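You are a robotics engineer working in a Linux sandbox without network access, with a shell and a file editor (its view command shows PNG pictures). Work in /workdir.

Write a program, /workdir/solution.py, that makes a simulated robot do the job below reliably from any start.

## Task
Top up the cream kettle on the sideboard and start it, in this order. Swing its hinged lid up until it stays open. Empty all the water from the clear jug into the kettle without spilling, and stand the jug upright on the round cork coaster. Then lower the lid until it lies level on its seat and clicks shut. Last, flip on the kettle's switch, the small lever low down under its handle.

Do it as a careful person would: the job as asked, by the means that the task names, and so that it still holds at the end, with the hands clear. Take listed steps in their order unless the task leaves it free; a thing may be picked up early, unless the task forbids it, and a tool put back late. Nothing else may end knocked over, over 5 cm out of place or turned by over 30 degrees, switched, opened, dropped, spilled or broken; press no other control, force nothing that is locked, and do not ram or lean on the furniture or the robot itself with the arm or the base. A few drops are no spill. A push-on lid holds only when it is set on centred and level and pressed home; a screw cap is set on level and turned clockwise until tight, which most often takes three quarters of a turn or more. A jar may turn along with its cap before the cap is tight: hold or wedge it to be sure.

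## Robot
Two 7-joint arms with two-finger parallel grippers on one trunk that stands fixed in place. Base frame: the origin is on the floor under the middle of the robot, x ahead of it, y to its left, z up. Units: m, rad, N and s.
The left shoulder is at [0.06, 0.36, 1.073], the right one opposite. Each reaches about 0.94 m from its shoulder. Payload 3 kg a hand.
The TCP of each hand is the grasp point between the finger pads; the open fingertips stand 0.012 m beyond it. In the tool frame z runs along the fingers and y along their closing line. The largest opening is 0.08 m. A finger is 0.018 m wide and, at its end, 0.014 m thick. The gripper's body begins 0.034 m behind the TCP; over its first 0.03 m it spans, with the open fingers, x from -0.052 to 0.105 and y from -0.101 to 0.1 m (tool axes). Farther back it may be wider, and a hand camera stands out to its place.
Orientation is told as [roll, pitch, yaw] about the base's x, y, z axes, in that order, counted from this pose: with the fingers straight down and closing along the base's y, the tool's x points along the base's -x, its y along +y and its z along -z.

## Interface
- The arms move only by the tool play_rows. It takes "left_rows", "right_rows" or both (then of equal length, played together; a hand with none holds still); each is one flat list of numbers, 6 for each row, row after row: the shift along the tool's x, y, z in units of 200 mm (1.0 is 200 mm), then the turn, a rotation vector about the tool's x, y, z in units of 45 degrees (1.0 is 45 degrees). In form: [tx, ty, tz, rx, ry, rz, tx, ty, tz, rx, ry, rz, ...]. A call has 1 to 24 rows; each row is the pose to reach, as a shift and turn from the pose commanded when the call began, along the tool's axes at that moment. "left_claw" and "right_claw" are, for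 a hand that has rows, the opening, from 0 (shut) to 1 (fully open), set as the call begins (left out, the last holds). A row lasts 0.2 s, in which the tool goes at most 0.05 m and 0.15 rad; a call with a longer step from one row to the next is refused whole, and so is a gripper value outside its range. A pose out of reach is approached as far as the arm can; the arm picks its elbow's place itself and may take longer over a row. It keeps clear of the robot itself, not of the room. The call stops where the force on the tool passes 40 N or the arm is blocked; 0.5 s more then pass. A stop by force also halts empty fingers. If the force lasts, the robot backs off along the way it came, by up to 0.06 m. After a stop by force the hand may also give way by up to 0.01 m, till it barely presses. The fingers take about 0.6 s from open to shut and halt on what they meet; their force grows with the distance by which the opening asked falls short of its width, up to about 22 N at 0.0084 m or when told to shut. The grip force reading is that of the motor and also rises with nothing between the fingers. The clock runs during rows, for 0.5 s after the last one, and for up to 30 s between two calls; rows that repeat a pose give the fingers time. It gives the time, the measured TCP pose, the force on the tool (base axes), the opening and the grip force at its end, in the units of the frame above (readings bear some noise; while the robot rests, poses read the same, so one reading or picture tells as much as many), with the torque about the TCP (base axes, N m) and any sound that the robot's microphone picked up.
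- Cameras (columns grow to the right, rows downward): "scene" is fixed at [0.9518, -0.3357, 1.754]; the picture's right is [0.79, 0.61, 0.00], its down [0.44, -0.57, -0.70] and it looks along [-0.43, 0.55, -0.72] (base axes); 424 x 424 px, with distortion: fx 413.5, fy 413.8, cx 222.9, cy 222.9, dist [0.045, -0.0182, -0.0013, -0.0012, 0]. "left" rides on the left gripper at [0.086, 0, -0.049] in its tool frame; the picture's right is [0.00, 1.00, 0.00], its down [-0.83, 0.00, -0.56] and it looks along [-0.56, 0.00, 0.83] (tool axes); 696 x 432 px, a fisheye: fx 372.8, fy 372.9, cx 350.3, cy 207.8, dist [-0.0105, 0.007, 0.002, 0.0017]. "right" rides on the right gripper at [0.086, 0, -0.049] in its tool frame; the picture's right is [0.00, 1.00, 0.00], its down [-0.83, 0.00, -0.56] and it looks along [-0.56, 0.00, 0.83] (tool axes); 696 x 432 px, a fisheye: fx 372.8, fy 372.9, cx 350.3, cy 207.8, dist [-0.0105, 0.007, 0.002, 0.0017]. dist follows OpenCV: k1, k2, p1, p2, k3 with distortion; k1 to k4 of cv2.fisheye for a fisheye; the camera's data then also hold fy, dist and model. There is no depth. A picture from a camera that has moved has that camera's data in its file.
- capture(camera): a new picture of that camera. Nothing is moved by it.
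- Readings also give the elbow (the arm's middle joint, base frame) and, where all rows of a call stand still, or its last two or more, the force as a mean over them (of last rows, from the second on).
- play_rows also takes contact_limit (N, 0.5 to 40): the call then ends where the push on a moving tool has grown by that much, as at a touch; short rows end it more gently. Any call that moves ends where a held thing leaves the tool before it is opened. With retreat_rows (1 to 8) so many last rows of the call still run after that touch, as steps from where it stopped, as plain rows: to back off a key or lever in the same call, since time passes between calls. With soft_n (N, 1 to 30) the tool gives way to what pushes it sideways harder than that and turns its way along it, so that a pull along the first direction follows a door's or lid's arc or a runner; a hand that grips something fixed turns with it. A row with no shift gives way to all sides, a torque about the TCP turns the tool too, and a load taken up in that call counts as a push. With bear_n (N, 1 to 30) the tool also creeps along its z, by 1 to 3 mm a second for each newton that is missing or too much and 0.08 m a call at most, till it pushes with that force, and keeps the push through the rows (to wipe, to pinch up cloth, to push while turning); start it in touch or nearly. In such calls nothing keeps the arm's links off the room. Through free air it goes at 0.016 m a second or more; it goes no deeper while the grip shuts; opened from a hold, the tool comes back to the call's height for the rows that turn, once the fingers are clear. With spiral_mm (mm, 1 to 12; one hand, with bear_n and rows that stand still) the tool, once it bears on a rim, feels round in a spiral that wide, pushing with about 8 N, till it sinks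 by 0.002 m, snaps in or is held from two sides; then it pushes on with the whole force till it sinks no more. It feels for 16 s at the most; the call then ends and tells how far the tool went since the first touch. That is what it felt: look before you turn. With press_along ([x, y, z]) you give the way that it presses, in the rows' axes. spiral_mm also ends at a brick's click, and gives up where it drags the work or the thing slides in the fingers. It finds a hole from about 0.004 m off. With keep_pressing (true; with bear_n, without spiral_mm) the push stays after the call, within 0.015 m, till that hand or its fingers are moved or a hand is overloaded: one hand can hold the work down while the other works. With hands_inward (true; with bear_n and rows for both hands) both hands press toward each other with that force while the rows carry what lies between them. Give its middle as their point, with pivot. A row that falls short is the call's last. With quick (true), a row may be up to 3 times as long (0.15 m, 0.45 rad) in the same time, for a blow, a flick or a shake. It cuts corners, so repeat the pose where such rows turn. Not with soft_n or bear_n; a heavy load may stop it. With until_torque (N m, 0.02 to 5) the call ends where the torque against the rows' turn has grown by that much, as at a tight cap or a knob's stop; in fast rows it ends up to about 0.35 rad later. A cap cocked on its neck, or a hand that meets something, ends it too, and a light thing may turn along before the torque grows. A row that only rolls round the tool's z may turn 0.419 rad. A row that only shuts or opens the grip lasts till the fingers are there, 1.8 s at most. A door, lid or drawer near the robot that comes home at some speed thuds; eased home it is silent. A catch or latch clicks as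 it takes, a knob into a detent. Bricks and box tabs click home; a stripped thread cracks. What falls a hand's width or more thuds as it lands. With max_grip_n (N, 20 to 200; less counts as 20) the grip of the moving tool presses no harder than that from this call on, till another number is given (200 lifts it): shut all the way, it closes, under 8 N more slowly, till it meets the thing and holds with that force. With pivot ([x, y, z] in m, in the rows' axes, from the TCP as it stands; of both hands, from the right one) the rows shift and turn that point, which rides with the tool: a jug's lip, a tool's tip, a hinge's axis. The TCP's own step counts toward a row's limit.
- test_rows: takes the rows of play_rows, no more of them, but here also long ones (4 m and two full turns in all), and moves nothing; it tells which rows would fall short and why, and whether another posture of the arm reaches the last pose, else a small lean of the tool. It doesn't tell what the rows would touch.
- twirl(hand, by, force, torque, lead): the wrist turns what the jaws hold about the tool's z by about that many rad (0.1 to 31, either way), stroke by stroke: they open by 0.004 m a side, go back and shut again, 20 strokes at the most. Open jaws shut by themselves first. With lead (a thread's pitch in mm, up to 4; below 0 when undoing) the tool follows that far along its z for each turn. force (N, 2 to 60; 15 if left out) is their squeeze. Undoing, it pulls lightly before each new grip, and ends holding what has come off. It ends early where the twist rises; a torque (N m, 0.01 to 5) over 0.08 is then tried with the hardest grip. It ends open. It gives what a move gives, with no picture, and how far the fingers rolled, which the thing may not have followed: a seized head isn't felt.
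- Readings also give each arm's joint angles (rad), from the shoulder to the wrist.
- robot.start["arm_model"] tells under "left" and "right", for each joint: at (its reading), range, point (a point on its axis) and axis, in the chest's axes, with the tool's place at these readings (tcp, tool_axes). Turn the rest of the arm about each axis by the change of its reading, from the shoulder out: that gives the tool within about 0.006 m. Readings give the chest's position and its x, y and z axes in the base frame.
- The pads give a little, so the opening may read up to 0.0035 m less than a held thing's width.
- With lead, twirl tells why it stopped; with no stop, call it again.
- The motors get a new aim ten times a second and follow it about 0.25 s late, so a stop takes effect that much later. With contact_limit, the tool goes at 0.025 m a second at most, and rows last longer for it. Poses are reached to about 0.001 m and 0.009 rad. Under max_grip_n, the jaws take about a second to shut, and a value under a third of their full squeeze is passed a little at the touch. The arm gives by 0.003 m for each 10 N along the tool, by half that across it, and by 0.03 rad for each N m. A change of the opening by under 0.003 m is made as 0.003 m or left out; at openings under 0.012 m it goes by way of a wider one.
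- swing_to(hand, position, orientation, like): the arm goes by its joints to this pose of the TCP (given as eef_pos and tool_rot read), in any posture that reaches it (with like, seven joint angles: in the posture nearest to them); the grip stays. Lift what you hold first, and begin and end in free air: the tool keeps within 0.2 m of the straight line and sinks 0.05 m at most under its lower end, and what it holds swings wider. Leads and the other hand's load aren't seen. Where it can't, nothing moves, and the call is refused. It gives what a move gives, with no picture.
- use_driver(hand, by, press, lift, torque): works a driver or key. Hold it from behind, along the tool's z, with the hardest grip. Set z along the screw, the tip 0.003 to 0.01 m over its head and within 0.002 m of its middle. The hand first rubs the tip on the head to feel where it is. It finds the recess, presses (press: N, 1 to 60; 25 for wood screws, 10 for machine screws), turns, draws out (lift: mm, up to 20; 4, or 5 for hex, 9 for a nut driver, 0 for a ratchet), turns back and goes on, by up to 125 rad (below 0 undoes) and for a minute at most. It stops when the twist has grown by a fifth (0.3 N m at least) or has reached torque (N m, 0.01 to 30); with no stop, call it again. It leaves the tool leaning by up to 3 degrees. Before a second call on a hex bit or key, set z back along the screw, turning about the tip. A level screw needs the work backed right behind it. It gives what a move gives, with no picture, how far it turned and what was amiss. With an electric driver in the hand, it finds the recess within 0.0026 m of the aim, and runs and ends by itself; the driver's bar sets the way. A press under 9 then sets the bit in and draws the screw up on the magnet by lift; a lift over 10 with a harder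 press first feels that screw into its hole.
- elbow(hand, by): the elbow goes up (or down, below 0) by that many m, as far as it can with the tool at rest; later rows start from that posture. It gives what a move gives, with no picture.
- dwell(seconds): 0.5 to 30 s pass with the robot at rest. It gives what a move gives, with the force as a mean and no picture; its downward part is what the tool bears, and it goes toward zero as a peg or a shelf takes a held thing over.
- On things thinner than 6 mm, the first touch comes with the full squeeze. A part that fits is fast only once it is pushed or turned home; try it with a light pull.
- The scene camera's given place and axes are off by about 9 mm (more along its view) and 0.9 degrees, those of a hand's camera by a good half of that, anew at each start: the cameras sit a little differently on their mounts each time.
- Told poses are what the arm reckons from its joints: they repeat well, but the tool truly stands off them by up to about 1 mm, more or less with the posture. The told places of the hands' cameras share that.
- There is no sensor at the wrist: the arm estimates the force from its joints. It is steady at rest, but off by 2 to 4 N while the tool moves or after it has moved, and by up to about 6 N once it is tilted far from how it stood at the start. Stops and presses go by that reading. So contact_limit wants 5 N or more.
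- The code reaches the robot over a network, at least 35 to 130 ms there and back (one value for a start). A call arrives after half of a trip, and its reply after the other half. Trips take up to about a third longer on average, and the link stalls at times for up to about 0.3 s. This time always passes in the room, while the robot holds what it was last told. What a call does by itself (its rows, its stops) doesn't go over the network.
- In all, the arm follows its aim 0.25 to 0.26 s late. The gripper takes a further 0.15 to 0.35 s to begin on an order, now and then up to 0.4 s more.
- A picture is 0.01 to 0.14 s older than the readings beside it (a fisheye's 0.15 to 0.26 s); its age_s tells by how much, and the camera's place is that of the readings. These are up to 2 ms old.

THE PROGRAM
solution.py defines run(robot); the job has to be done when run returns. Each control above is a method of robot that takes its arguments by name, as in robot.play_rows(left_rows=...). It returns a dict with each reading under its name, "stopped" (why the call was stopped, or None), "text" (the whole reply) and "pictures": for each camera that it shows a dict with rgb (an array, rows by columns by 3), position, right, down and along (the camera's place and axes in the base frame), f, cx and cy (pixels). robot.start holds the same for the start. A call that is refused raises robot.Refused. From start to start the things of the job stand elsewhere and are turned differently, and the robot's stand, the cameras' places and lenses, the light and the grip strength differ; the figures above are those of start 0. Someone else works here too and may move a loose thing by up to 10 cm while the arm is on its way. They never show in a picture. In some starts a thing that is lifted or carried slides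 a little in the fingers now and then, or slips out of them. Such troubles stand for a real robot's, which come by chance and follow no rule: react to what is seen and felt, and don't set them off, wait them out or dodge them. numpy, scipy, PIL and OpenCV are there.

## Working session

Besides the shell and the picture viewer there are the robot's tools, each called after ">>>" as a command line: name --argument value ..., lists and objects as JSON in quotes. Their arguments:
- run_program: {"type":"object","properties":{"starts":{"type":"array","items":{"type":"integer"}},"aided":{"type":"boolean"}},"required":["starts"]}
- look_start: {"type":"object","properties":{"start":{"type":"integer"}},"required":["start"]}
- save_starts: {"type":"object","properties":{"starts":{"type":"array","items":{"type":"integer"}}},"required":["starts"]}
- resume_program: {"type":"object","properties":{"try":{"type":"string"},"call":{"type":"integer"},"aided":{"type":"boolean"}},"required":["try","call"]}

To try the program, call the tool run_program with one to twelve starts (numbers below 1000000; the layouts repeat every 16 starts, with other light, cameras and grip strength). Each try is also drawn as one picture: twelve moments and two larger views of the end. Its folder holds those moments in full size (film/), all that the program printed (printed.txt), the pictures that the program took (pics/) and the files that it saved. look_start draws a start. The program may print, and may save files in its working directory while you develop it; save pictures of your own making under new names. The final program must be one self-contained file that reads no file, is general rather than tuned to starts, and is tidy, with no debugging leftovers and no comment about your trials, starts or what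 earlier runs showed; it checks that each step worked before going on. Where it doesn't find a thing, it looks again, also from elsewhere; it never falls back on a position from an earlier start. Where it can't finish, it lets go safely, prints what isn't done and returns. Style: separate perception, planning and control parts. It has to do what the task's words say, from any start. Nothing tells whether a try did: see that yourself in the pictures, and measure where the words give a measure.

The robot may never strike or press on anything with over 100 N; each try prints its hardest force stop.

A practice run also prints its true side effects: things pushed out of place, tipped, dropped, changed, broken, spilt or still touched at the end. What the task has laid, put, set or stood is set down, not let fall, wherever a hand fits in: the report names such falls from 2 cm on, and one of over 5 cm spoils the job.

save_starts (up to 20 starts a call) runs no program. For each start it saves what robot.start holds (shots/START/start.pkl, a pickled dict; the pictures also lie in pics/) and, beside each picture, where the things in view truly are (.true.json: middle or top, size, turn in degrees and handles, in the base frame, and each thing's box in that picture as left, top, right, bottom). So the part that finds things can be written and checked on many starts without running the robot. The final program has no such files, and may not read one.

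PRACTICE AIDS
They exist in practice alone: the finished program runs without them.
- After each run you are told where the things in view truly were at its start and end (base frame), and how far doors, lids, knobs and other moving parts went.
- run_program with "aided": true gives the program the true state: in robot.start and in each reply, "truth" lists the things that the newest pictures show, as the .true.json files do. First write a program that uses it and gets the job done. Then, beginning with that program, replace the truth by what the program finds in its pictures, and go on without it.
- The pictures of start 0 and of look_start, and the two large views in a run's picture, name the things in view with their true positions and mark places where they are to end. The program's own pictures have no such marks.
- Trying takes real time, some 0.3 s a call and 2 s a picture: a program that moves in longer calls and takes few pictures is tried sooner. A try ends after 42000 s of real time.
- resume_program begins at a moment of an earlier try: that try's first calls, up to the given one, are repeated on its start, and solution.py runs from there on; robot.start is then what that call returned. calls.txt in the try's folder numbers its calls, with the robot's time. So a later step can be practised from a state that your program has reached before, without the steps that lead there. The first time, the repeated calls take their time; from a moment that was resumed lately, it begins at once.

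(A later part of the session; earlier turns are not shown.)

```bash
cd /workdir && cat src/d_find.py src/e_kin.py
```

```text
def peaks(score, places, count):
    """The places of the highest local maxima of a score over a grid, best first."""
    score = score.astype(np.float32)
    rows, columns = np.nonzero((score == cv2.dilate(score, np.ones((9, 9)))) & (score > 0))
    return places[rows, columns][np.argsort(-score[rows, columns])[:count]]


def ring_score(view, places, radius, kind):
    """Share of a level circle about each place that the picture shows as a line or a bright disc's edge."""
    around = np.arange(0.0, 360.0, 15.0)
    points = places[..., None, :] + polar(radius, around, 0.0)
    pixels, normals, scales = view.across(points, polar(1.0, around - 90, 0.0))
    response = np.max([view.response(pixels + mm * scales * normals, normals, scales, kind) for mm in (-0.7, 0.7)], 0)
    return np.mean(np.clip(response / 2, -0.5, 1) * view.shows(pixels), -1)


def spot_kettle(view, centre, half):
    """Likely poses of the kettle: a grey lid, a bright body and a black foot with brown wood around."""
    places = grid(centre, half, 0.008)
    toward = bearing(np.moveaxis(view.pose.p - places, -1, 0))[..., None]
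    shade = np.log(view.grey + 10)

    def patch(image, radius, first, last, z):
        pixels = view.project(places[..., None, :] + polar(radius, toward + np.linspace(first, last, 5), z))
        return np.ma.array(sample(image, pixels), mask=~view.shows(pixels)).mean(-1)

    steps = []
    for s in (1, -1):
        foot = patch(shade, 0.085, 10 * s, 80 * s, 0.018)
        steps += [(patch(shade, 0.063, 5 * s, 55 * s, 0.185) - patch(shade, 0.04, 10 * s, 90 * s, 0.22)) / 0.7,
                  (patch(shade, 0.077, 5 * s, 55 * s, 0.065) - foot) / 1.2,
                  (patch(shade, 0.11, 10 * s, 90 * s, 0.0) - foot) / 0.7,
                  (patch(view.brown, 0.095, 75 * s, 95 * s, 0.13) - patch(view.brown, 0.07, 30 * s, 60 * s, 0.13)) / 0.2,
                  (patch(view.brown, 0.08, 90 * s, 150 * s, 0.21) - patch(view.brown, 0.04, 90 * s, 170 * s, 0.22)) / 0.3]
    score = np.ma.stack(steps).clip(-1, 1).filled(0.3).mean(0) - 0.45
    return [Pose.standing(p, kettle_yaw(view, p)) for p in peaks(score, places, 3)]


def kettle_yaw(view, place):
    """The turn at which the kettle's handle and switch show as dark bars, and its gauge as a dark stripe."""
    yaws = np.arange(0.0, 360.0, 2.0)
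    radius, degrees, z = Kettle.DARK_BARS.T
    turned = yaws[:, None] + degrees
    pixels = np.array([view.project(place + polar(radius, turned, z) + polar(aside, turned + 90, 0.0))
                       for aside in (-0.023, 0.0, 0.023)])
    left, middle, right = np.log(sample(view.grey, pixels) + 10)
    darker = np.clip(np.minimum(left, right) - middle, 0.0, 0.5) * view.shows(pixels).all(0)
    return yaws[np.argmax(gaussian_filter1d(darker.sum(1), 2, mode="wrap"))]


def best_fit(fits, least):
    """Pose of the fit that its pictures bear out best, if they do so well enough."""
    best = max(fits, key=lambda f: f.support.max(), default=None)
    return best.pose if best and best.support.max() >= least else None


def find_kettle(views, outline, rough, mount):
    """Refine the kettle's pose with the camera's mount: first its place, then its turn, then both."""
    placed = fit(views, outline, upright(rough, 0.02), (20, 10, 5), [mount]).pose
    turned = max((fit(views, outline, upright(Pose.standing(placed.p, placed.yaw + by), 0.002, 3), (4, 3))
                  for by in range(-12, 13, 4)), key=lambda f: f.support.sum()).pose
    return fit(views, outline, upright(turned, 0.005, 3, 0.001), (4, 3, 3), [mount])


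def outline_score(view, pose, outline):
    """How well, up to 1, the picture shows an outline of one kind exactly at this pose."""
    part = moved(outline(pose.inv(view.pose.p)), pose)
    pixels, normals, scales = view.across(part.points, part.tangents)
    response = view.response(pixels, normals, scales, part.kinds[0])
    return np.mean(np.maximum(response / (np.abs(response) + 3), -0.2) * view.shows(pixels))


def find_jug(view, centre, half):
    """The upright jug, by its rim; `centre` lies at the height that it stands on."""
    places = grid(centre, half, 0.0025 if half > 0.1 else 0.0015)
    fits = []
    for place in peaks(ring_score(view, places + Jug.HEIGHT * UP, Jug.RADIUS, LINE) - 0.25, places, 3):
        place = fit([view], Jug.outline, upright(Pose(place), 0.005), (4,)).pose.p
        guess = max((Pose.standing(place, yaw) for yaw in range(0, 360, 5)),
                    key=lambda pose: outline_score(view, pose, Jug.outline))
        fits.append(fit([view], Jug.outline, upright(guess, 0.005, 10, 0.005), (6, 4, 3)))
    return best_fit(fits, 0.78)


def find_coaster(view, centre, half):
    """A disc of the coaster's size that is brighter than the wood and nearly as brown."""
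    def brown(place, radius):
        return np.median(sample(view.brown, view.project(place + polar(radius, np.arange(0, 360, 15), 0.0))))

    places = grid(vec(centre[0], centre[1], TABLE + Coaster.HEIGHT), half, 0.003)
    likely = peaks(ring_score(view, places, Coaster.RADIUS, EDGE) - 0.4, places, 5)
    return best_fit([fit([view], Coaster.outline, upright(Pose(place), 0.005), (4, 3)) for place in likely
                     if brown(place, 0.035) > brown(place, 0.06) - 0.14], 0.7)


def find_held_jug(view, expected, grip):
    """The jug in the fingers, which may have swung about the grip point and slid a little."""
    def near(guess):
        return lambda x: guess.turned(from_rotvec(0.1 * x[3:]), grip).shifted(0.005 * x[:3])

    guesses = [expected.turned(turn(expected.R[:, 1], sag), grip).shifted(slide * expected.R[:, 2])
               for sag in (0, -7, 7, -14, 14) for slide in (0.0, -0.015, 0.015)]
    return best_fit([fit([view], Jug.outline, near(guess), (14, 8, 4, 3)) for guess in guesses], 0.65)


def find_angle(view, kettle, outline, angles):
    """The angle at which the picture shows the kettle's lid or switch."""
    scores = [outline_score(view, kettle, partial(outline, degrees=angle)) for angle in angles]
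    return angles[np.argmax(scores)] if max(scores) > 0.3 else None


def find_wall(views, kettle):
    """The longest straight border behind the kettle between the brown top and something grey."""
    yaws = bearing(-kettle.p) - 90 + np.arange(-80.0, 81.0)[:, None, None]
    distances = np.arange(0.1, 0.5, 0.005)[:, None]
    points = kettle.p + polar(np.arange(-0.7, 0.7, 0.025), yaws, 0.0) - polar(distances, yaws + 90, 0.0)
    score = 0.0
    for view in views:
        near, far = (view.project(points + polar(step, yaws + 90, 0.0)) for step in (0.02, -0.02))
        step = np.clip(sample(view.brown, near) - sample(view.brown, far), 0.0, 0.2)
        score = np.maximum(score, step * view.shows(near) * view.shows(far))
    row, column = np.unravel_index(np.argmax(cv2.GaussianBlur(score.sum(-1), (0, 0), 2)), score.shape[:2])
    yaw = yaws[row, 0, 0]
    return Pose.standing(kettle.p - distances[column, 0] * heading(yaw + 90), yaw)


def knob_patch(view, kettle, degrees):
    """The picture about the place where the knob would be at this angle of the lid, normalised."""
    pixel = view.project(kettle(Kettle.lid(degrees)(Kettle.KNOB)))
    patch = sample(view.grey, pixel + grid(np.zeros(3), 14, 1)[..., :2]).ravel()
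    return unit(patch - patch.mean() + 1e-9)


def find_lid(view, kettle, shut_knob):
    """The lid's angle: by its outline when raised, and by its knob's shift when nearly shut."""
    angles = np.arange(-2.0, 12.0, 0.2)
    likeness = [knob_patch(view, kettle, angle) @ shut_knob for angle in angles]
    angle = find_angle(view, kettle, Kettle.lid_outline, np.arange(0.0, 90.0, 0.5))
    if max(likeness) > 0.8 and (angle is None or angle < 15):
        return angles[np.argmax(likeness)]
    return angle if angle is not None and angle >= 10 else None


# ======================================================================================
# Planning: the arm and the room
# ======================================================================================

class Kinematics:
    """One arm's kinematics, for many postures at once, and the balls that cover its links."""

    LINK_RADII = [0.07, 0.07, 0.06, 0.06, 0.06, 0.06, 0.06, 0.04, 0.04, 0.055, 0.05]
    WRIST_BALLS = [[0, 0, -0.245, 0.05], [0, 0, -0.2, 0.052], [0, 0, -0.14, 0.046], [-0.06, 0, -0.125, 0.033]]
    HAND_BALLS = ([[0.05, 0, -0.09, 0.025], [0.095, 0, -0.065, 0.028], [0, 0.032, -0.01, 0.022], [0, -0.032, -0.01, 0.022]]
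                  + [[0, y, z, r] for y in (-0.075, -0.038, 0, 0.038, 0.075) for z, r in ((-0.06, 0.027), (-0.085, 0.031))])
    TOOL_BALLS = np.array(WRIST_BALLS + HAND_BALLS)
    RADII = np.r_[LINK_RADII, TOOL_BALLS[:, 3]]

    def __init__(self, model, chest):
        self.zero = np.array(model["at"])
        self.low, self.high = np.array(model["range"]).T
        self.points = chest(model["point"])
        self.axes = unit(model["axis"]) @ chest.R.T
        self.tool = chest @ Pose(model["tcp"], Rotation.from_matrix(np.array(model["tool_axes"]).T).as_matrix())
        self.cross = np.array([np.cross(a, np.eye(3)).T for a in self.axes])

    def forward(self, q):
        """TCP, tool axes, joint points and joint axes for postures of shape (n, 7)."""
        angle = (q - self.zero)[:, :, None, None]
        steps = np.eye(3) + np.sin(angle) * self.cross + (1 - np.cos(angle)) * (self.cross @ self.cross)
        R, t = np.broadcast_to(np.eye(3), (len(q), 3, 3)), np.zeros((len(q), 3))
        points, directions = [], []
        for i in range(7):
            points.append(R @ self.points[i] + t)
            directions.append(R @ self.axes[i])
            R = R @ steps[:, i]
            t = points[-1] - R @ self.points[i]
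        return R @ self.tool.p + t, R @ self.tool.R, np.stack(points, 1), np.stack(directions, 1)

    def pose(self, q):
        p, R, _, _ = self.forward(q[None])
        return Pose(p[0], R[0])

    def solve(self, pose, q, rounds):
        """Least joint motion from postures q to a pose, as the rows go; also what is left to it."""
        for k in range(rounds + 1):
            p, R, points, directions = self.forward(q)
            error = np.hstack([pose.p - p, 0.3 * to_rotvec(pose.R @ R.transpose(0, 2, 1))])
            miss = np.linalg.norm(error, axis=1)
            if k == rounds or miss.max() < 3e-4:
                return q, miss
            Jt = np.concatenate([np.cross(directions, p[:, None] - points), 0.3 * directions], 2)
            damped = Jt.transpose(0, 2, 1) @ Jt + (2e-5 + 0.1 * miss ** 2)[:, None, None] * np.eye(6)
            dq = (Jt @ np.linalg.solve(damped, error[:, :, None]))[:, :, 0]
            dq *= np.minimum(1.0, 0.5 / (np.abs(dq).max(1, keepdims=True) + 1e-9))
            q = np.clip(q + dq, self.low, self.high)

    def postures(self, pose, count=80):
        """A spread of postures that reach a pose, with the shoulder facing forward."""
        low, high = np.r_[-1.5, -1.0, -1.5, 0.8, self.low[4:]], np.r_[1.5, 1.3, 1.5, 2.6, self.high[4:]]
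        q, miss = self.solve(pose, np.random.RandomState(1).uniform(low, high, (count, 7)), 25)
        return q[miss < 1e-3]

    def slack(self, q):
        """Angle left to the nearest joint stop, or to the stretched elbow."""
        return np.minimum(np.minimum(q - self.low, self.high - q).min(-1), q[..., 3] - 0.47)

    def balls(self, q):
        p, R, points, directions = self.forward(q)
        shoulder, upper, elbow, wrist = points[:, 0], points[:, 2], points[:, 3], points[:, 4]
        back = directions[:, 4] * np.sign(np.sum(directions[:, 4] * (elbow - wrist), 1, keepdims=True))
        hinge, side = directions[:, 3], -directions[:, 5]
        links = [shoulder + 0.45 * (upper - shoulder), shoulder + 0.75 * (upper - shoulder),
                 elbow + 0.055 * hinge, elbow - 0.055 * hinge,
                 wrist + 0.34 * back, wrist + 0.28 * back, wrist + 0.21 * back,
                 wrist + 0.14 * back + 0.07 * side, wrist + 0.07 * back + 0.085 * side,
                 wrist, wrist + 0.08 * side]
        tool = p[:, None] + self.TOOL_BALLS[:, :3] @ R.transpose(0, 2, 1)
        return np.concatenate([np.stack(links, 1), tool], 1)


class Room:
    """What has been seen of the sideboard, and how far points lie from the things on it."""

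    CLUTTER = TABLE + 0.21

    def __init__(self):
        self.wall = self.kettle = self.jug = self.coaster = None
        self.lid = 0.0

    @staticmethod
    def from_corner(a, b):
        return np.where(np.minimum(a, b) > 0, np.hypot(a, b), np.maximum(a, b))

    @classmethod
    def from_posts(cls, points, pose, posts):
        """Distance from upright cylinders, each given by its place along x, its radius and its top."""
        if pose is None:
            return np.full(points.shape[:-1], np.inf)
        local = pose.inv(points)
        return np.min([cls.from_corner(span(local - x * EX) - radius, local[..., 2] - top)
                       for x, radius, top in posts], 0)

    def from_wall(self, points):
        if self.wall is None:
            return np.full(points.shape[:-1], np.inf)
        _, y, z = np.moveaxis(self.wall.inv(points), -1, 0)
        return np.minimum(y - 0.005, self.from_corner(y - Wall.SILL_DEPTH, Wall.SILL_HEIGHT - z))

    def from_kettle(self, points):
        return self.from_posts(points, self.kettle, Kettle.POSTS + [Kettle.LID_POST] * int(self.lid > 10))

    def from_jug(self, points):
        return self.from_posts(points, self.jug, Jug.POSTS)

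    def around_jug(self, poses):
        """Least gap between the jug at these poses and the wall or the kettle."""
        x, radii, _ = np.array(Jug.POSTS).T
        points = np.array([pose(x[:, None] * EX + 0.1 * UP) for pose in poses])
        return np.min(np.minimum(self.from_wall(points), self.from_kettle(points)) - radii)


class Planner:
    """Chooses the postures of one arm. `other` stands for the balls of the other arm."""

    def __init__(self, kinematics, room):
        self.kin, self.room = kinematics, room
        self.column = Pose(kinematics.points[0])

    def clearance(self, q, other, touching=None, floor=TABLE):
        """Least gap around the arm in each posture; the hand may be at the thing named by `touching`."""
        balls, room, hand = self.kin.balls(q), self.room, len(self.kin.HAND_BALLS)
        between = np.sqrt(np.maximum((balls ** 2).sum(-1)[..., None] + (other ** 2).sum(-1) - 2 * balls @ other.T, 0))
        gaps = {"floor": balls[..., 2] - floor, "wall": room.from_wall(balls),
                "kettle": room.from_kettle(balls), "jug": room.from_jug(balls),
                "other": (between - self.kin.RADII).min(-1) - 0.02,
                "column": room.from_posts(balls, self.column, [(0.0, 0.11, 0.1)])}
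        gaps["column"][:, :6] = np.inf
        if touching:
            gaps[touching][:, -hand:] = np.inf
        return (np.min(list(gaps.values()), 0) - self.kin.RADII).min(1)

    def posture(self, poses, now, other, touching=None):
        """The best posture from which rows can follow the poses, and its merit: 1 is ample, 0 just enough."""
        first = q = self.kin.postures(poses[0])
        merit = np.ones(len(q))
        for pose in [poses[0]] + chain(poses, 0.04, 0.15):
            if len(q):
                q, miss = self.kin.solve(pose, q, 6)
                merit = np.min([merit, self.kin.slack(q) / 0.3, self.clearance(q, other, touching) / 0.025], 0)
                fine = (miss < 1e-3) & (merit > 0)
                first, q, merit = first[fine], q[fine], merit[fine]
        if not len(q):
            return None, 0.0
        best = np.argmax(merit - 0.04 * np.abs(first - now).sum(1))
        return first[best], merit[best]

    def choose(self, strokes, now, other, touching=None):
        """The first stroke that can be made with ease, or else the best one, with its posture."""
        best = (None, None, 0.0)
        for stroke in strokes:
            q, merit = self.posture(stroke.poses(), now, other, touching)
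            if merit > best[2]:
                best = (stroke, q, merit)
            if merit > 0.8:
                break
        return best[:2]

    def routes(self, now, goal, other):
        """Lists of postures that lead to the goal through free air, the best first."""
        random = np.random.RandomState(2)
        vias = (now + goal) / 2 + random.normal(size=(120, 7)) * random.uniform(0, 0.7, (120, 1))
        vias[:, 1] -= random.uniform(0, 0.6, 120)
        vias = np.vstack([(now + goal) / 2, np.clip(vias, self.kin.low + 0.2, self.kin.high - 0.2)])
        vias = vias[vias[:, 3] >= min(0.8, vias[0, 3])]
        t = np.linspace(0, 1, 15)[:, None, None]
        ways = np.concatenate([now + t * (vias - now), vias + t * (goal - vias)])
        gaps = self.clearance(ways.reshape(-1, 7), other, floor=Room.CLUTTER).reshape(ways.shape[:2])
        ramp = 0.01 * np.arange(len(gaps))[:, None]
        wanted = np.minimum(0.04, np.minimum(gaps[0] + ramp, gaps[-1] + ramp[::-1]))
        length = np.abs(vias - now).sum(1) + np.abs(goal - vias).sum(1)
        cost = length + 60 * (wanted - gaps).max(0) + 0.6 * (np.arange(len(vias)) > 0)
        free = gaps.min(0) > min(0.012, gaps[0, 0] - 0.002, gaps[-1, 0] - 0.002)
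        return [[vias[k], goal] if k else [goal] for k in np.argsort(cost) if free[k]]

    def strays(self, a, b):
        """Whether the tool leaves the straight line by more than one swing allows."""
        t = np.linspace(0, 1, 12)[:, None]
        p = self.kin.forward(a + t * (b - a))[0]
        off_line = np.linalg.norm(p - p[0] - t * (p[-1] - p[0]), axis=1).max()
        return off_line > 0.15 or p[:, 2].min() < min(p[0, 2], p[-1, 2]) - 0.035
```

```bash
cd /workdir && cat src/f_strokes.py
```

```text
# ======================================================================================
# Planning: the strokes of the job. Each function yields strokes in the order of preference.
# ======================================================================================

HANDLE_GRIP = Pose((0.103, 0, 0.12), turn(EY, 10) @ turn(UP, -13) @ turn(EX, 8) @ axes(-EY, UP)).backed(0.002)
LID_STRADDLE, LID_CRADLE, LOOP_WIDTH, PINCH_WIDTH = 0.033, 0.072, 0.0336, 0.04
RIM_HOVER, CARRY_HEIGHT = 0.08, 0.025
POUR_YAW, POURED = -10.0, 114.0


class Stroke(namedtuple("Stroke", "approach entry work leave grip", defaults=([], [], lambda pose: [], None))):
    """Tool poses: from free air to just short of a thing, up to it, and with it.

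    `leave` makes the way back to free air from wherever the work ended.
    `grip` is the tool's pose in the frame of the thing that it holds.
    """

    def poses(self):
        poses = self.approach + self.entry + self.work
        return poses + self.leave(poses[-1])


def way_out(back, aside, away):
    """Back along the fingers and a little aside, and then away."""
    return lambda pose: [pose.backed(back).shifted(aside), pose.backed(back).shifted(aside + away)]


def looks(camera, eye, target, up):
    """Tool poses that aim its camera from near an eye point at a target."""
    for farther in (0.0, 0.06):
        for roll in (0, 90, -90, 45, -45, 180):
            along = unit(target - eye)
            frame = axes(along, np.cross(along, up)) @ turn(UP, roll)
            yield Stroke([Pose(eye + farther * UP, frame) @ camera.inv])


def knob_grip(lid, side, dip, depth, rise):
    """The fingers on the knob, coming from `side` degrees off the spout and `dip` degrees above the lid."""
    R = axes(heading(180 + side, dip), UP)
    return Kettle.lid(lid) @ Pose(Kettle.KNOB + rise * R[:, 0], R).backed(depth)


def unlatch_strokes(kettle):
    """Lift the knob out of the catch while the heel of the hand steadies the light kettle at its spout."""
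    def grip(lid, dip):
        return kettle @ knob_grip(lid, 0, dip - lid, 0.002, 0.002)

    first = grip(0, 30)
    work = [grip(0, 28), grip(0, 26)] + [grip(4.5 * t, 24 - 6.5 * t) for t in np.linspace(0, 1, 12)]
    yield Stroke([first.backed(0.06).shifted(0.1 * UP), first.shifted(0.04 * UP)], [first], work,
                 way_out(0.0, 0.05 * UP, kettle.R @ vec(0.05, 0, 0.07)))


def raise_strokes(kettle, lid):
    """Swing the lid up by its knob; the knob turns in the fingers as far as the arm's reach asks."""
    for top, side, last_dip in ((80, 50, -3), (78, 50, -7), (76.5, 50, -8), (76.5, 40, -8), (76.5, 60, -8)):
        if lid < 30:
            grips = [kettle @ knob_grip(angle, side, np.interp(angle, [3, top], [16, last_dip]), 0.0065, 0.0045)
                     for angle in np.linspace(lid, top, 25)]
            yield Stroke([grips[0].backed(0.06).shifted(0.1 * UP), grips[0].shifted(0.04 * UP)], grips[:1], grips[1:],
                         way_out(0.07, 0.0, kettle.R @ vec(0.15, 0.03, 0.01)))


def lower_strokes(kettle):
    """Tip the lid forward between the open fingers, and ease it down on the lower one."""
    for side in (1, -1):
        def cradle(lid, radius, width, dip=50):
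            lower_tip = Kettle.lid(lid)(vec(Kettle.HINGE[0] + radius, 0, Kettle.RIM))
            along = heading(180, dip)
            return kettle @ Pose(lower_tip + heading(180, dip - 90) * width / 2, axes(along, side * EY)).backed(0.012)

        first = cradle(77, 0.075, LID_STRADDLE)
        tip = [cradle(a, np.interp(a, [50, 60, 77], [0.09, 0.082, 0.075]), LID_STRADDLE) for a in np.linspace(75, 50, 12)]
        ease = [cradle(a, np.interp(a, [7, 14], [0.101, 0.092]), LID_CRADLE, np.interp(a, [14, 37], [45, 50]))
                for a in np.linspace(37, 7, 16)]
        yield Stroke([first.backed(0.12), first.backed(0.06)], [first] + tip, ease,
                     way_out(0.06, kettle.R @ vec(0.02, 0, 0), 0.07 * UP))


def poke(kettle, point, toward, dip, depth, leave):
    """A push straight down on a point of the kettle with the lower corner of the shut fingers."""
    R = axes(heading(toward, dip), UP)
    touch = kettle @ Pose(point - R @ vec(-0.009, 0, 0.012), R)
    return Stroke(leave(touch)[::-1], [touch.shifted(0.012 * UP), touch.shifted(0.003 * UP)],
                  [touch.shifted(-z * UP) for z in np.arange(0.003, depth, 0.0025)], leave)


def latch_strokes(kettle):
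    for toward in (208, 235, 180):
        yield poke(kettle, vec(Kettle.KNOB[0] + 0.002, 0, Kettle.KNOB_TOP), toward, 55, 0.026,
                   way_out(0.0, 0.04 * UP, kettle.R @ vec(0.08, 0, 0.08)))


def switch_strokes(kettle):
    for toward, dip in ((255, 40), (245, 35), (270, 40), (290, 35)):
        yield poke(kettle, Kettle.SWITCH(vec(0.0415, 0, 0.0036)), toward, dip, 0.022,
                   way_out(0.06, 0.03 * UP, kettle.R @ vec(0.07, 0.04, 0.23)))


def jug_ways(room, start, goal, free_spot):
    """Poses of the upright jug from one place to another; it turns on the way where there is room."""
    short = wrap(goal.yaw - start.yaw)
    ways = []
    for spot in [start.p + t * (goal.p - start.p) for t in np.linspace(0, 1, 5)] + [free_spot]:
        for swing in (short, short - np.copysign(360, short)):
            way = [start] + [Pose.standing(spot, start.yaw + t * swing) for t in np.linspace(0, 1, 4)] + [goal]
            gap = min(room.around_jug(chain(way, 0.03, 0.3)), 0.03)
            if gap > min(0.008, room.around_jug([start]) - 0.002) and abs(swing) < 250:
                ways.append((abs(swing) / 90 * (0.1 + span(spot - free_spot)) - 20 * gap, swing, way))
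    ways.sort(key=lambda item: item[0])
    return [next(way for _, s, way in ways if s == swing) for swing in dict.fromkeys(s for _, s, _ in ways)]


def carry_strokes(room, goals, free_spot):
    """Carry the upright jug by its rim, just clear of the top. Its foot swings toward the fingers.

    Near the wall the hand leans toward the room.
    """
    inward = room.wall.R[:, 1]
    ways = [way for goal in goals for way in jug_ways(room, room.jug, goal, free_spot)]
    for (side, lean), way in product(((90, 0), (90, 14), (60, 14), (120, 14)), ways):
        height = max(way[0].p[2], way[-1].p[2]) + CARRY_HEIGHT
        for where, facing in ((side, -90), (-side, 90), (side, 90), (-side, -90)):
            tangent = heading(where + facing)
            leaning = np.radians(lean) * np.sign(min(way, key=lambda pose: pose.p @ inward).R @ tangent @ inward)
            grip = Pose(polar(0.0475, where, 0.187), axes(-UP - leaning * tangent, tangent))
            take = room.jug @ grip
            work = [(pose @ grip).shifted((height - pose.p[2]) * UP) for pose in way]
            work[-1] = work[-1].shifted(-0.01 * heading(way[-1].yaw + where))
            leave = way_out(0.0, RIM_HOVER * UP + lean / 700 * inward, 0.07 * UP + 0.05 * inward)
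            yield Stroke(leave(take)[::-1], [take.shifted(0.045 * UP), take], work, leave, grip)


def pour_pose(kettle, held, tilt, yaw):
    """The tool's pose that holds the jug at this tilt, with its lip toward the kettle's mouth."""
    R = turn(UP, yaw) @ turn(EY, -tilt)
    out = np.interp(tilt, [23, 45, 62, 90, 114], [0.09, 0.042, 0.026, 0.027, 0.024])
    height = np.interp(tilt, [23, 45, 70, 90, 114], [0.30, 0.29, 0.255, 0.242, 0.24])
    return kettle @ Pose(polar(out, yaw, height) - R @ Jug.LIP, R) @ held


def hanging_grip(tilt):
    """The tool's pose in the frame of the jug that hangs by its handle: it sags most when upright."""
    swing = turn(UP, -13) @ turn(EX, 4) @ turn(EY, -np.interp(tilt, [23, 49, 65, 110], [21, 9, 4, 3]))
    return Pose().turned(swing, HANDLE_GRIP.p).inv @ HANDLE_GRIP


def pour_strokes(kettle, jug):
    """Take the jug by its handle, with one finger through the loop, tip it over the kettle and bring it back."""
    take = jug @ HANDLE_GRIP
    look = take.backed(0.09).shifted(0.07 * UP)
    there = [take.shifted(0.08 * UP)] + [pour_pose(kettle, hanging_grip(tilt), tilt, POUR_YAW)
                                        for tilt in (23, 34, 46, 62, 78, 96, POURED)]
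    yield Stroke([look.shifted(0.17 * UP), look], [take.backed(0.045), take], there + there[-2::-1] + [take],
                 way_out(0.08, 0.0, 0.24 * UP), HANDLE_GRIP)


def pouring_stands(room):
    """Free places before the spout from which the jug might be taken up to pour, the best first."""
    best = vec(0.26, -0.06, 0.0)
    for place in sorted(grid(best, 0.18, 0.03).reshape(-1, 3), key=lambda p: span((p - best) * vec(1.5, 1, 0))):
        stand = room.kettle @ Pose.standing(place, np.interp(place[1], [-0.05, 0.1], [8, 50]))
        if place[0] < 0.33 and span(stand.p - room.coaster.p) > 0.125 and room.around_jug([stand]) > 0.03:
            yield Pose.standing(vec(*stand.p[:2], TABLE), stand.yaw)
```

```bash
cd /workdir && cat src/g_control.py
```

```text
# ======================================================================================
# Control
# ======================================================================================

class Hitch(Exception):
    """Something went otherwise than planned; the step can be begun again."""


def expect(condition, otherwise):
    if not condition:
        raise Hitch(otherwise)


class Arm:
    """One arm with its gripper and camera. `aim` is the pose that it was last told."""

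    def __init__(self, robot, side, room):
        start = robot.start
        self.robot, self.side, self.other = robot, side, None
        self.read(start)
        self.aim = self.home = self.pose
        self.opening = self.width
        chest = Pose(start["chest position"], np.transpose(start["chest axes"]))
        self.planner = Planner(Kinematics(start["arm_model"][side], chest), room)
        self.camera = self.pose.inv @ camera_pose(start["pictures"][side])
        self.mount = Mount(0.004, 0.007)

    def read(self, reply):
        R = Rotation.from_euler("xyz", reply[self.side + "_tool_rot"]).as_matrix() @ TOOL_DOWN
        self.pose = Pose(reply[self.side + "_eef_pos"], R)
        self.joints = np.array(reply[self.side + "_joint angles"])
        self.width = reply[self.side + "_grip_width"]
        self.load = -reply[self.side + "_wrist_force"][2]
        self.clicked = "click" in str(reply.get("heard"))
        self.stopped = reply.get("stopped")

    def balls(self):
        return self.planner.kin.balls(self.joints[None])[0]

    def rest(self, seconds=0.5):
        self.read(self.robot.dwell(seconds=seconds))

    def look(self):
        self.rest()
        return View(self.robot.capture(camera=self.side)["pictures"][self.side], self.mount, self.pose, self.width)

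    def follow(self, poses, **options):
        """Play one row for each pose; False if the arm was stopped or fell short."""
        for first in range(0, len(poses), 24):
            part = poses[first:first + 24]
            steps = [self.aim.inv @ pose for pose in part]
            rows = np.concatenate([np.r_[step.p / 0.2, to_rotvec(step.R) / (np.pi / 4)] for step in steps])
            reply = self.robot.play_rows(**{self.side + "_rows": rows.tolist(),
                                            self.side + "_claw": min(self.opening / 0.08, 1.0)}, **options)
            self.read(reply)
            self.aim = part[-1]
            if self.stopped or any("out of reach" in key for key in reply):
                distance, angle = self.pose.gap(self.aim)
                self.aim = self.pose
                if self.stopped or distance > 0.008 or angle > 0.1:
                    return False
        return True

    def glide(self, poses, step=0.03, swing=0.1, **options):
        """Go through the poses on straight ways, by at most `step` and `swing` in a row."""
        return self.follow(chain([self.aim] + poses, step, swing), **options)

    def move(self, poses, step=0.03, swing=0.1, **options):
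        if not self.glide(poses, step, swing, **options):
            raise Hitch(self.stopped or "the arm fell short")

    def grip(self, opening):
        self.opening = opening
        self.follow([self.aim])

    def swing(self, pose, q, splits=3):
        """Go by the joints to a posture, in parts where one swing would take another way."""
        if splits and self.planner.strays(self.joints, q):
            halfway = (self.joints + q) / 2
            self.swing(self.planner.kin.pose(halfway), halfway, splits - 1)
            return self.swing(pose, q, splits - 1)
        orientation = Rotation.from_matrix(pose.R @ TOOL_DOWN).as_euler("xyz")
        self.read(self.robot.swing_to(hand=self.side, position=pose.p.tolist(), orientation=orientation.tolist(),
                                      like=q.tolist()))
        self.aim = self.pose if self.stopped else pose
        expect(not self.stopped, self.stopped)

    def can_make(self, strokes, touching):
        return self.planner.choose(strokes, self.joints, self.other.balls(), touching)[0] is not None

    def go_for(self, strokes, touching=None):
        """Swing to the beginning of one of the strokes, in a posture that serves all of it."""
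        stroke, q = self.planner.choose(strokes, self.joints, self.other.balls(), touching)
        expect(stroke, "the arm can't get there")
        for attempt in range(4):
            for route in self.planner.routes(self.joints, q, self.other.balls())[3 * attempt:][:1]:
                with suppress(self.robot.Refused):
                    for via in route[:-1]:
                        self.swing(self.planner.kin.pose(via), via)
                    self.swing(stroke.approach[0], q)
                    return stroke
        raise Hitch("there is no free way for the arm")

    def look_from(self, eye, target, up=UP):
        self.go_for(looks(self.camera, eye, target, up))
        return self.look()

    @contextmanager
    def making(self, strokes, touching, opening):
        """Approach for one of the strokes; whatever comes of it, let go afterwards and withdraw."""
        stroke = self.go_for(strokes, touching)
        self.opening = opening
        self.move(stroke.approach[1:])
        hover = self.aim
        try:
            yield stroke
        finally:
            if self.aim is hover:
                self.glide(stroke.approach[-2::-1])
            else:
                if self.opening < opening:
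                    self.grip(opening)
                clear, away = stroke.leave(self.aim)
                self.glide([clear], 0.007)
                self.glide([away])


class Job:
    """The steps of the job. Each one looks how things stand, does what is next, and tells if it is done."""

    CLOSE_WATCH = vec(-0.15, 0.34, 0.38), vec(0.08, 0.0, 0.2)
    FAR_WATCH = vec(-0.3, 0.4, 0.4), vec(0.0, 0.0, 0.12)

    def __init__(self, robot):
        self.robot, self.room = robot, Room()
        self.hand, self.watcher = Arm(robot, "left", self.room), Arm(robot, "right", self.room)
        self.hand.other, self.watcher.other = self.watcher, self.hand
        self.shoulder = vec(*self.hand.planner.column.p[:2], TABLE)
        self.watch_post = self.CLOSE_WATCH
        self.surveyed = self.shut_knob = self.stand = None
        self.emptied = False

    # ---- Looking

    def scene_view(self):
        return View(self.robot.capture(camera="scene")["pictures"]["scene"], Mount(0.007, 0.012))

    def overviews(self):
        """Wide pictures, each with the middle of the ground that it covers."""
        yield self.scene_view(), self.shoulder + 0.5 * EX
        for degrees in (0, -30, 35, 70):
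            middle = self.shoulder + 0.65 * heading(degrees)
            with suppress(Hitch):
                yield self.hand.look_from(self.shoulder + 0.42 * heading(degrees) + 0.6 * UP, middle + 0.1 * UP), middle

    def search_kettle(self, outline):
        """The kettle's rough pose, and the close picture that bears it out."""
        for view, middle in self.overviews():
            for guess in spot_kettle(view, middle, 0.55):
                if 0.4 < span(guess.p - self.shoulder) < 1.0:
                    with suppress(Hitch):
                        eye = guess.p + 0.22 * unit(self.shoulder - guess.p) + 0.46 * UP
                        close = self.hand.look_from(eye, guess.p + 0.14 * UP)
                        poses = spot_kettle(close, guess.p, 0.15)[:1]
                        poses += [Pose(pose.p, (self.room.kettle or guess).R) for pose in poses]
                        pose = best_fit([fit([close], outline, upright(p, 0.02, 3, 0.01), (12, 6, 3)) for p in poses], 0.6)
                        if pose:
                            return Pose.standing(vec(*pose.p[:2], TABLE), pose.yaw), [view, close]
        raise Hitch("the kettle isn't to be seen")

    def survey_kettle(self):
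        """Measure the kettle from three sides, which also shows how the hands' cameras are mounted."""
        room = self.room
        outline = partial(Kettle.outline, degrees=room.lid)
        rough, (overview, first) = self.search_kettle(outline)
        room.kettle, room.wall = rough, room.wall or find_wall([overview, first], rough)
        self.watcher.go_for(looks(self.watcher.camera, *rough(self.watch_post), UP))
        views = [first, self.hand.look_from(rough(vec(0.12, 0.24, 0.38)), rough(0.11 * UP)),
                 self.hand.look_from(rough(vec(0.2, -0.04, 0.46)), rough(0.14 * UP), -rough.R[:, 1])]
        seen = find_kettle(views, outline, rough, self.hand.mount)
        expect(seen.support.min() > 0.65, "the pictures of the kettle don't agree")
        room.kettle = seen.pose
        self.sight_watcher()
        self.surveyed = seen.pose

    def sight_watcher(self):
        """Set the watching camera's mount by the kettle."""
        view = self.watcher.look()
        seen = fit([view], Kettle.body_outline, upright(self.room.kettle), (20, 10, 5, 3), [view.mount])
        if seen.support[0] < 0.55:
            self.surveyed = None
            raise Hitch("the watching camera doesn't show the kettle in its place")
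        if self.shut_knob is None:
            self.shut_knob = knob_patch(view, self.room.kettle, 0.0)

    def watch_kettle(self, tolerance=np.inf):
        """A picture by the watching camera; the kettle's pose is brought up to date by it."""
        view = self.watcher.look()
        seen = fit([view], Kettle.body_outline, upright(self.room.kettle, 0.004, 3), (8, 4, 3))
        if seen.support[0] < 0.45 or span(seen.pose.p - self.surveyed.p) > 0.008:
            self.surveyed = None
            raise Hitch("the kettle isn't where it was")
        distance, angle = seen.pose.gap(self.room.kettle)
        if distance > 0.0015 or angle > 0.03:
            self.room.kettle = seen.pose
            expect(distance + 0.05 * angle < tolerance, "the kettle has shifted")
        return view

    def lid_angle(self):
        angle = find_lid(self.watch_kettle(), self.room.kettle, self.shut_knob)
        if angle is None:
            self.surveyed = None
            raise Hitch("the lid isn't to be seen")
        self.room.lid = angle
        return angle

    def note_jug(self, pose):
        raised = self.room.coaster and span(pose.p - self.room.coaster.p) < 0.08
        self.room.jug = Pose.standing(vec(*pose.p[:2], TABLE + Coaster.HEIGHT * bool(raised)), pose.yaw)

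    def survey_top(self):
        """Look down on the sideboard from one place after another until the jug and the coaster are found."""
        room = self.room
        kettle_x, shoulder_x = room.wall.inv([room.kettle.p, self.shoulder])[:, 0]
        places = [kettle_x + np.copysign(offset, shoulder_x - kettle_x) for offset in (0.3, 0.46, 0.16, 0.6)]
        if room.jug:
            places.insert(0, room.wall.inv(room.jug.p)[0])
        jug = coaster = None
        for y, x in product((0.36, 0.26), places):
            with suppress(Hitch):
                view = self.hand.look_from(*room.wall([(x, y, 0.54), (x, y - 0.08, 0.2)]), -room.wall.R[:, 1])
                if not room.jug:
                    room.wall = fit([view], Wall.outline, upright(room.wall, 0.03, 5), (30, 12, 4)).pose
                middle = room.wall(vec(x, 0.24, Coaster.HEIGHT / 2))
                jug, coaster = find_jug(view, middle, 0.24) or jug, find_coaster(view, middle, 0.27) or coaster
            if jug and coaster:
                room.coaster = coaster
                return self.note_jug(jug)
        raise Hitch("the coaster isn't to be seen" if jug else "the jug isn't to be seen standing")

    def sight_jug(self):
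        """Look at the jug from close by; gives the small motion from where it was thought to be."""
        thought = self.room.jug
        seen = find_jug(self.hand.look(), thought.p, 0.03)
        expect(seen, "the jug isn't where it was")
        self.note_jug(seen)
        distance, angle = self.room.jug.gap(thought)
        expect(distance < 0.015 and angle < 0.2, "the jug has shifted")
        return self.room.jug @ thought.inv

    # ---- The jug

    def take_up(self, stroke, least, most):
        """Close in on the jug, shut the fingers on a part of it that is so wide, and give the lifted pose."""
        hand, shift = self.hand, self.sight_jug()
        hand.move([shift @ stroke.entry[0]], 0.015)
        hand.move([shift @ stroke.entry[1]], 0.005, contact_limit=7)
        hand.grip(0.0)
        expect(least < hand.width < most, "the fingers missed the jug")
        return shift @ stroke.work[0]

    def set_down(self, height, relief):
        """Sink step by step until the top takes so many N off the hand, as it should at about this height."""
        hand = self.hand
        hand.rest()
        carried = hand.load
        for z in np.arange(min(height + 0.01, hand.aim.p[2]), height - 0.012, -0.003):
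            if hand.width > 0.002 and carried - hand.load < relief:
                hand.glide([hand.aim.shifted((z - hand.aim.p[2]) * UP)], 0.004)

    def carry(self, goals, aim=lambda goal: goal):
        """Carry the jug to one of the goals; `aim` may put the goal right just before the jug is set down."""
        hand, room = self.hand, self.room
        with hand.making(carry_strokes(room, goals, self.stand.p), "jug", PINCH_WIDTH) as stroke:
            lifted = self.take_up(stroke, 0.002, 0.009)
            goal = Pose(goals[0].p, (stroke.work[-1] @ stroke.grip.inv).R)
            try:
                hand.move([lifted], 0.005)
                hand.move(stroke.work[1:], 0.015, 0.08)
                expect(hand.width > 0.002, "the jug has left the fingers")
                correction = aim(goal).p - goal.p
                hand.move([hand.aim.shifted(correction)], 0.01)
            finally:
                self.set_down(TABLE + stroke.grip.p[2], 7)
            room.jug = goal.shifted(correction)

    def ready_jug(self):
        """Stand the jug where it is out of the way of the lid and can be taken up to pour."""
        room = self.room
        if self.stand and all(np.less(room.jug.gap(self.stand), (0.02, 0.2))):
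            return
        found, self.stand = room.jug, None
        for room.jug in pouring_stands(room):
            if (self.hand.can_make(pour_strokes(room.kettle, room.jug), "jug")
                    and (room.lid > 10 or self.hand.can_make(unlatch_strokes(room.kettle), "kettle"))):
                self.stand = room.jug
                break
        room.jug = found
        expect(self.stand, "there is no free place for the jug")
        self.carry([self.stand])
        self.sight_jug()

    def tip_jug(self, grip):
        """Tip the jug by stages, each aimed anew by where the watching camera shows it in the fingers."""
        hand, room = self.hand, self.room
        tilt, yaw, unseen = 46.0, POUR_YAW, 0
        try:
            for _ in range(16):
                view = self.watch_kettle()
                expect(find_angle(view, room.kettle, Kettle.lid_outline, np.arange(65.0, 88.0, 0.5)), "the lid isn't open")
                jug = find_held_jug(view, hand.aim @ grip.inv, hand.aim.p)
                unseen = 0 if jug else unseen + 1
                expect(unseen < 3 and hand.width > 0.005, "the jug isn't to be seen in the hand")
                if jug:
                    grip, tilt = jug.inv @ hand.aim, jug.tilt
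                    yaw = np.clip((room.kettle.inv @ jug).yaw, POUR_YAW - 12, POUR_YAW + 12)
                if tilt > POURED - 3:
                    hand.rest(4.0)
                    self.emptied = True
                    return grip
                stage = np.interp(tilt, [45, 66, 92, 100], [14, 7, 8, 14])
                rate = np.interp(tilt, [55, 68, 92, 100], [1.5, 0.4, 0.4, 0.8])
                poses = [pour_pose(room.kettle, grip, t, yaw) for t in np.linspace(tilt, min(tilt + stage, POURED), 4)]
                hand.move(poses, 0.004, np.radians(rate))
            raise Hitch("the jug doesn't tip far enough")
        finally:
            hand.glide([pour_pose(room.kettle, grip, t, yaw) for t in np.arange(tilt, 50, -6)], 0.015, 0.06)

    # ---- The steps

    def open_lid(self):
        hand, room = self.hand, self.room
        angle = self.lid_angle()
        if angle > Kettle.STAYS:
            return True
        self.ready_jug()
        strokes = unlatch_strokes(room.kettle) if angle < Kettle.AJAR / 2 else raise_strokes(room.kettle, angle)
        with hand.making(strokes, "kettle", PINCH_WIDTH) as stroke:
            self.watch_kettle(0.002)
            hand.move(stroke.entry, 0.008)
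            hand.grip(0.0)
            expect(abs(hand.width - Kettle.KNOB_WIDTH) < 0.005, "the fingers missed the knob")
            hand.follow(stroke.work)
        return False

    def empty_jug(self):
        hand, room = self.hand, self.room
        if self.emptied or not self.open_lid():
            return self.emptied
        self.ready_jug()
        with hand.making(pour_strokes(room.kettle, room.jug), "jug", LOOP_WIDTH) as stroke:
            lifted, grip = self.take_up(stroke, 0.011, 0.023), stroke.grip
            way_back = [lifted]
            try:
                hand.move([lifted], 0.008)
                hand.move(stroke.work[1:2], 0.015)
                expect(hand.width > 0.005, "the jug has left the fingers")
                way_back.insert(0, stroke.work[1])
                hand.move(stroke.work[2:4], 0.01, 0.05)
                grip = self.tip_jug(hanging_grip(46))
            finally:
                if hand.width > 0.005:
                    hand.glide(way_back, 0.015, 0.06)
                self.set_down(TABLE + grip.p[2], 16)
        return True

    def put_jug_on_coaster(self):
        room = self.room

        def over_coaster(goal):
            seen = find_coaster(self.hand.look(), goal.p, 0.03)
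            return Pose(seen.p, goal.R) if seen else goal

        self.survey_top()
        if span(room.jug.p - room.coaster.p) < 0.012:
            return True
        self.carry([Pose.standing(room.coaster.p, room.wall.yaw + turned) for turned in (90, 135, 45)], over_coaster)
        return False

    def push_until_click(self, strokes, most):
        hand = self.hand
        with hand.making(strokes, "kettle", 0.0) as stroke:
            self.watch_kettle(0.004)
            hand.move(stroke.entry, 0.008)
            free = hand.load
            for pose in stroke.work:
                hand.move([pose], 0.001)
                if hand.clicked or free - hand.load > most:
                    break

    def shut_lid(self):
        hand = self.hand
        angle = self.lid_angle()
        if angle > 15:
            with hand.making(lower_strokes(self.room.kettle), "kettle", LID_STRADDLE) as stroke:
                self.watch_kettle(0.004)
                hand.move(stroke.entry, 0.01)
                hand.grip(LID_CRADLE)
                hand.move(stroke.work, 0.01)
        elif angle > Kettle.AJAR / 2:
            self.push_until_click(latch_strokes(self.room.kettle), 32)
        return angle <= Kettle.AJAR / 2

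    def switch_on(self):
        if self.watch_post is self.CLOSE_WATCH:
            self.watcher.go_for(looks(self.watcher.camera, *self.room.kettle(self.FAR_WATCH), UP))
            self.watch_post = self.FAR_WATCH
            self.sight_watcher()
        angle = find_angle(self.watch_kettle(), self.room.kettle, Kettle.switch_outline, np.arange(-5.0, 22.0))
        if angle is not None and angle > 0.6 * Kettle.SWITCH_ON:
            return True
        self.push_until_click(switch_strokes(self.room.kettle), 26)
        return False

    def complete(self, step, rounds=8):
        """Repeat a step until it is done; after a hitch, look at everything afresh."""
        fresh = self.room.jug is not None
        for _ in range(rounds):
            try:
                if not self.surveyed:
                    self.survey_kettle()
                if not fresh:
                    self.survey_top()
                    fresh = True
                if step():
                    return True
            except (Hitch, self.robot.Refused) as hitch:
                print("Hitch:", hitch)
                fresh = False
        return False

    def run(self):
        steps = {"open the lid": self.open_lid, "empty the jug into the kettle": self.empty_jug,
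                 "stand the jug on the coaster": self.put_jug_on_coaster, "shut the lid": self.shut_lid,
                 "switch the kettle on": self.switch_on}
        left = list(dropwhile(lambda name: self.complete(steps[name]), steps))
        with suppress(Hitch):
            self.hand.go_for([Stroke([self.hand.home])])
        print("Not done: " + ", ".join(left) + "." if left else "The kettle is topped up, shut and switched on.")


def run(robot):
    Job(robot).run()
```

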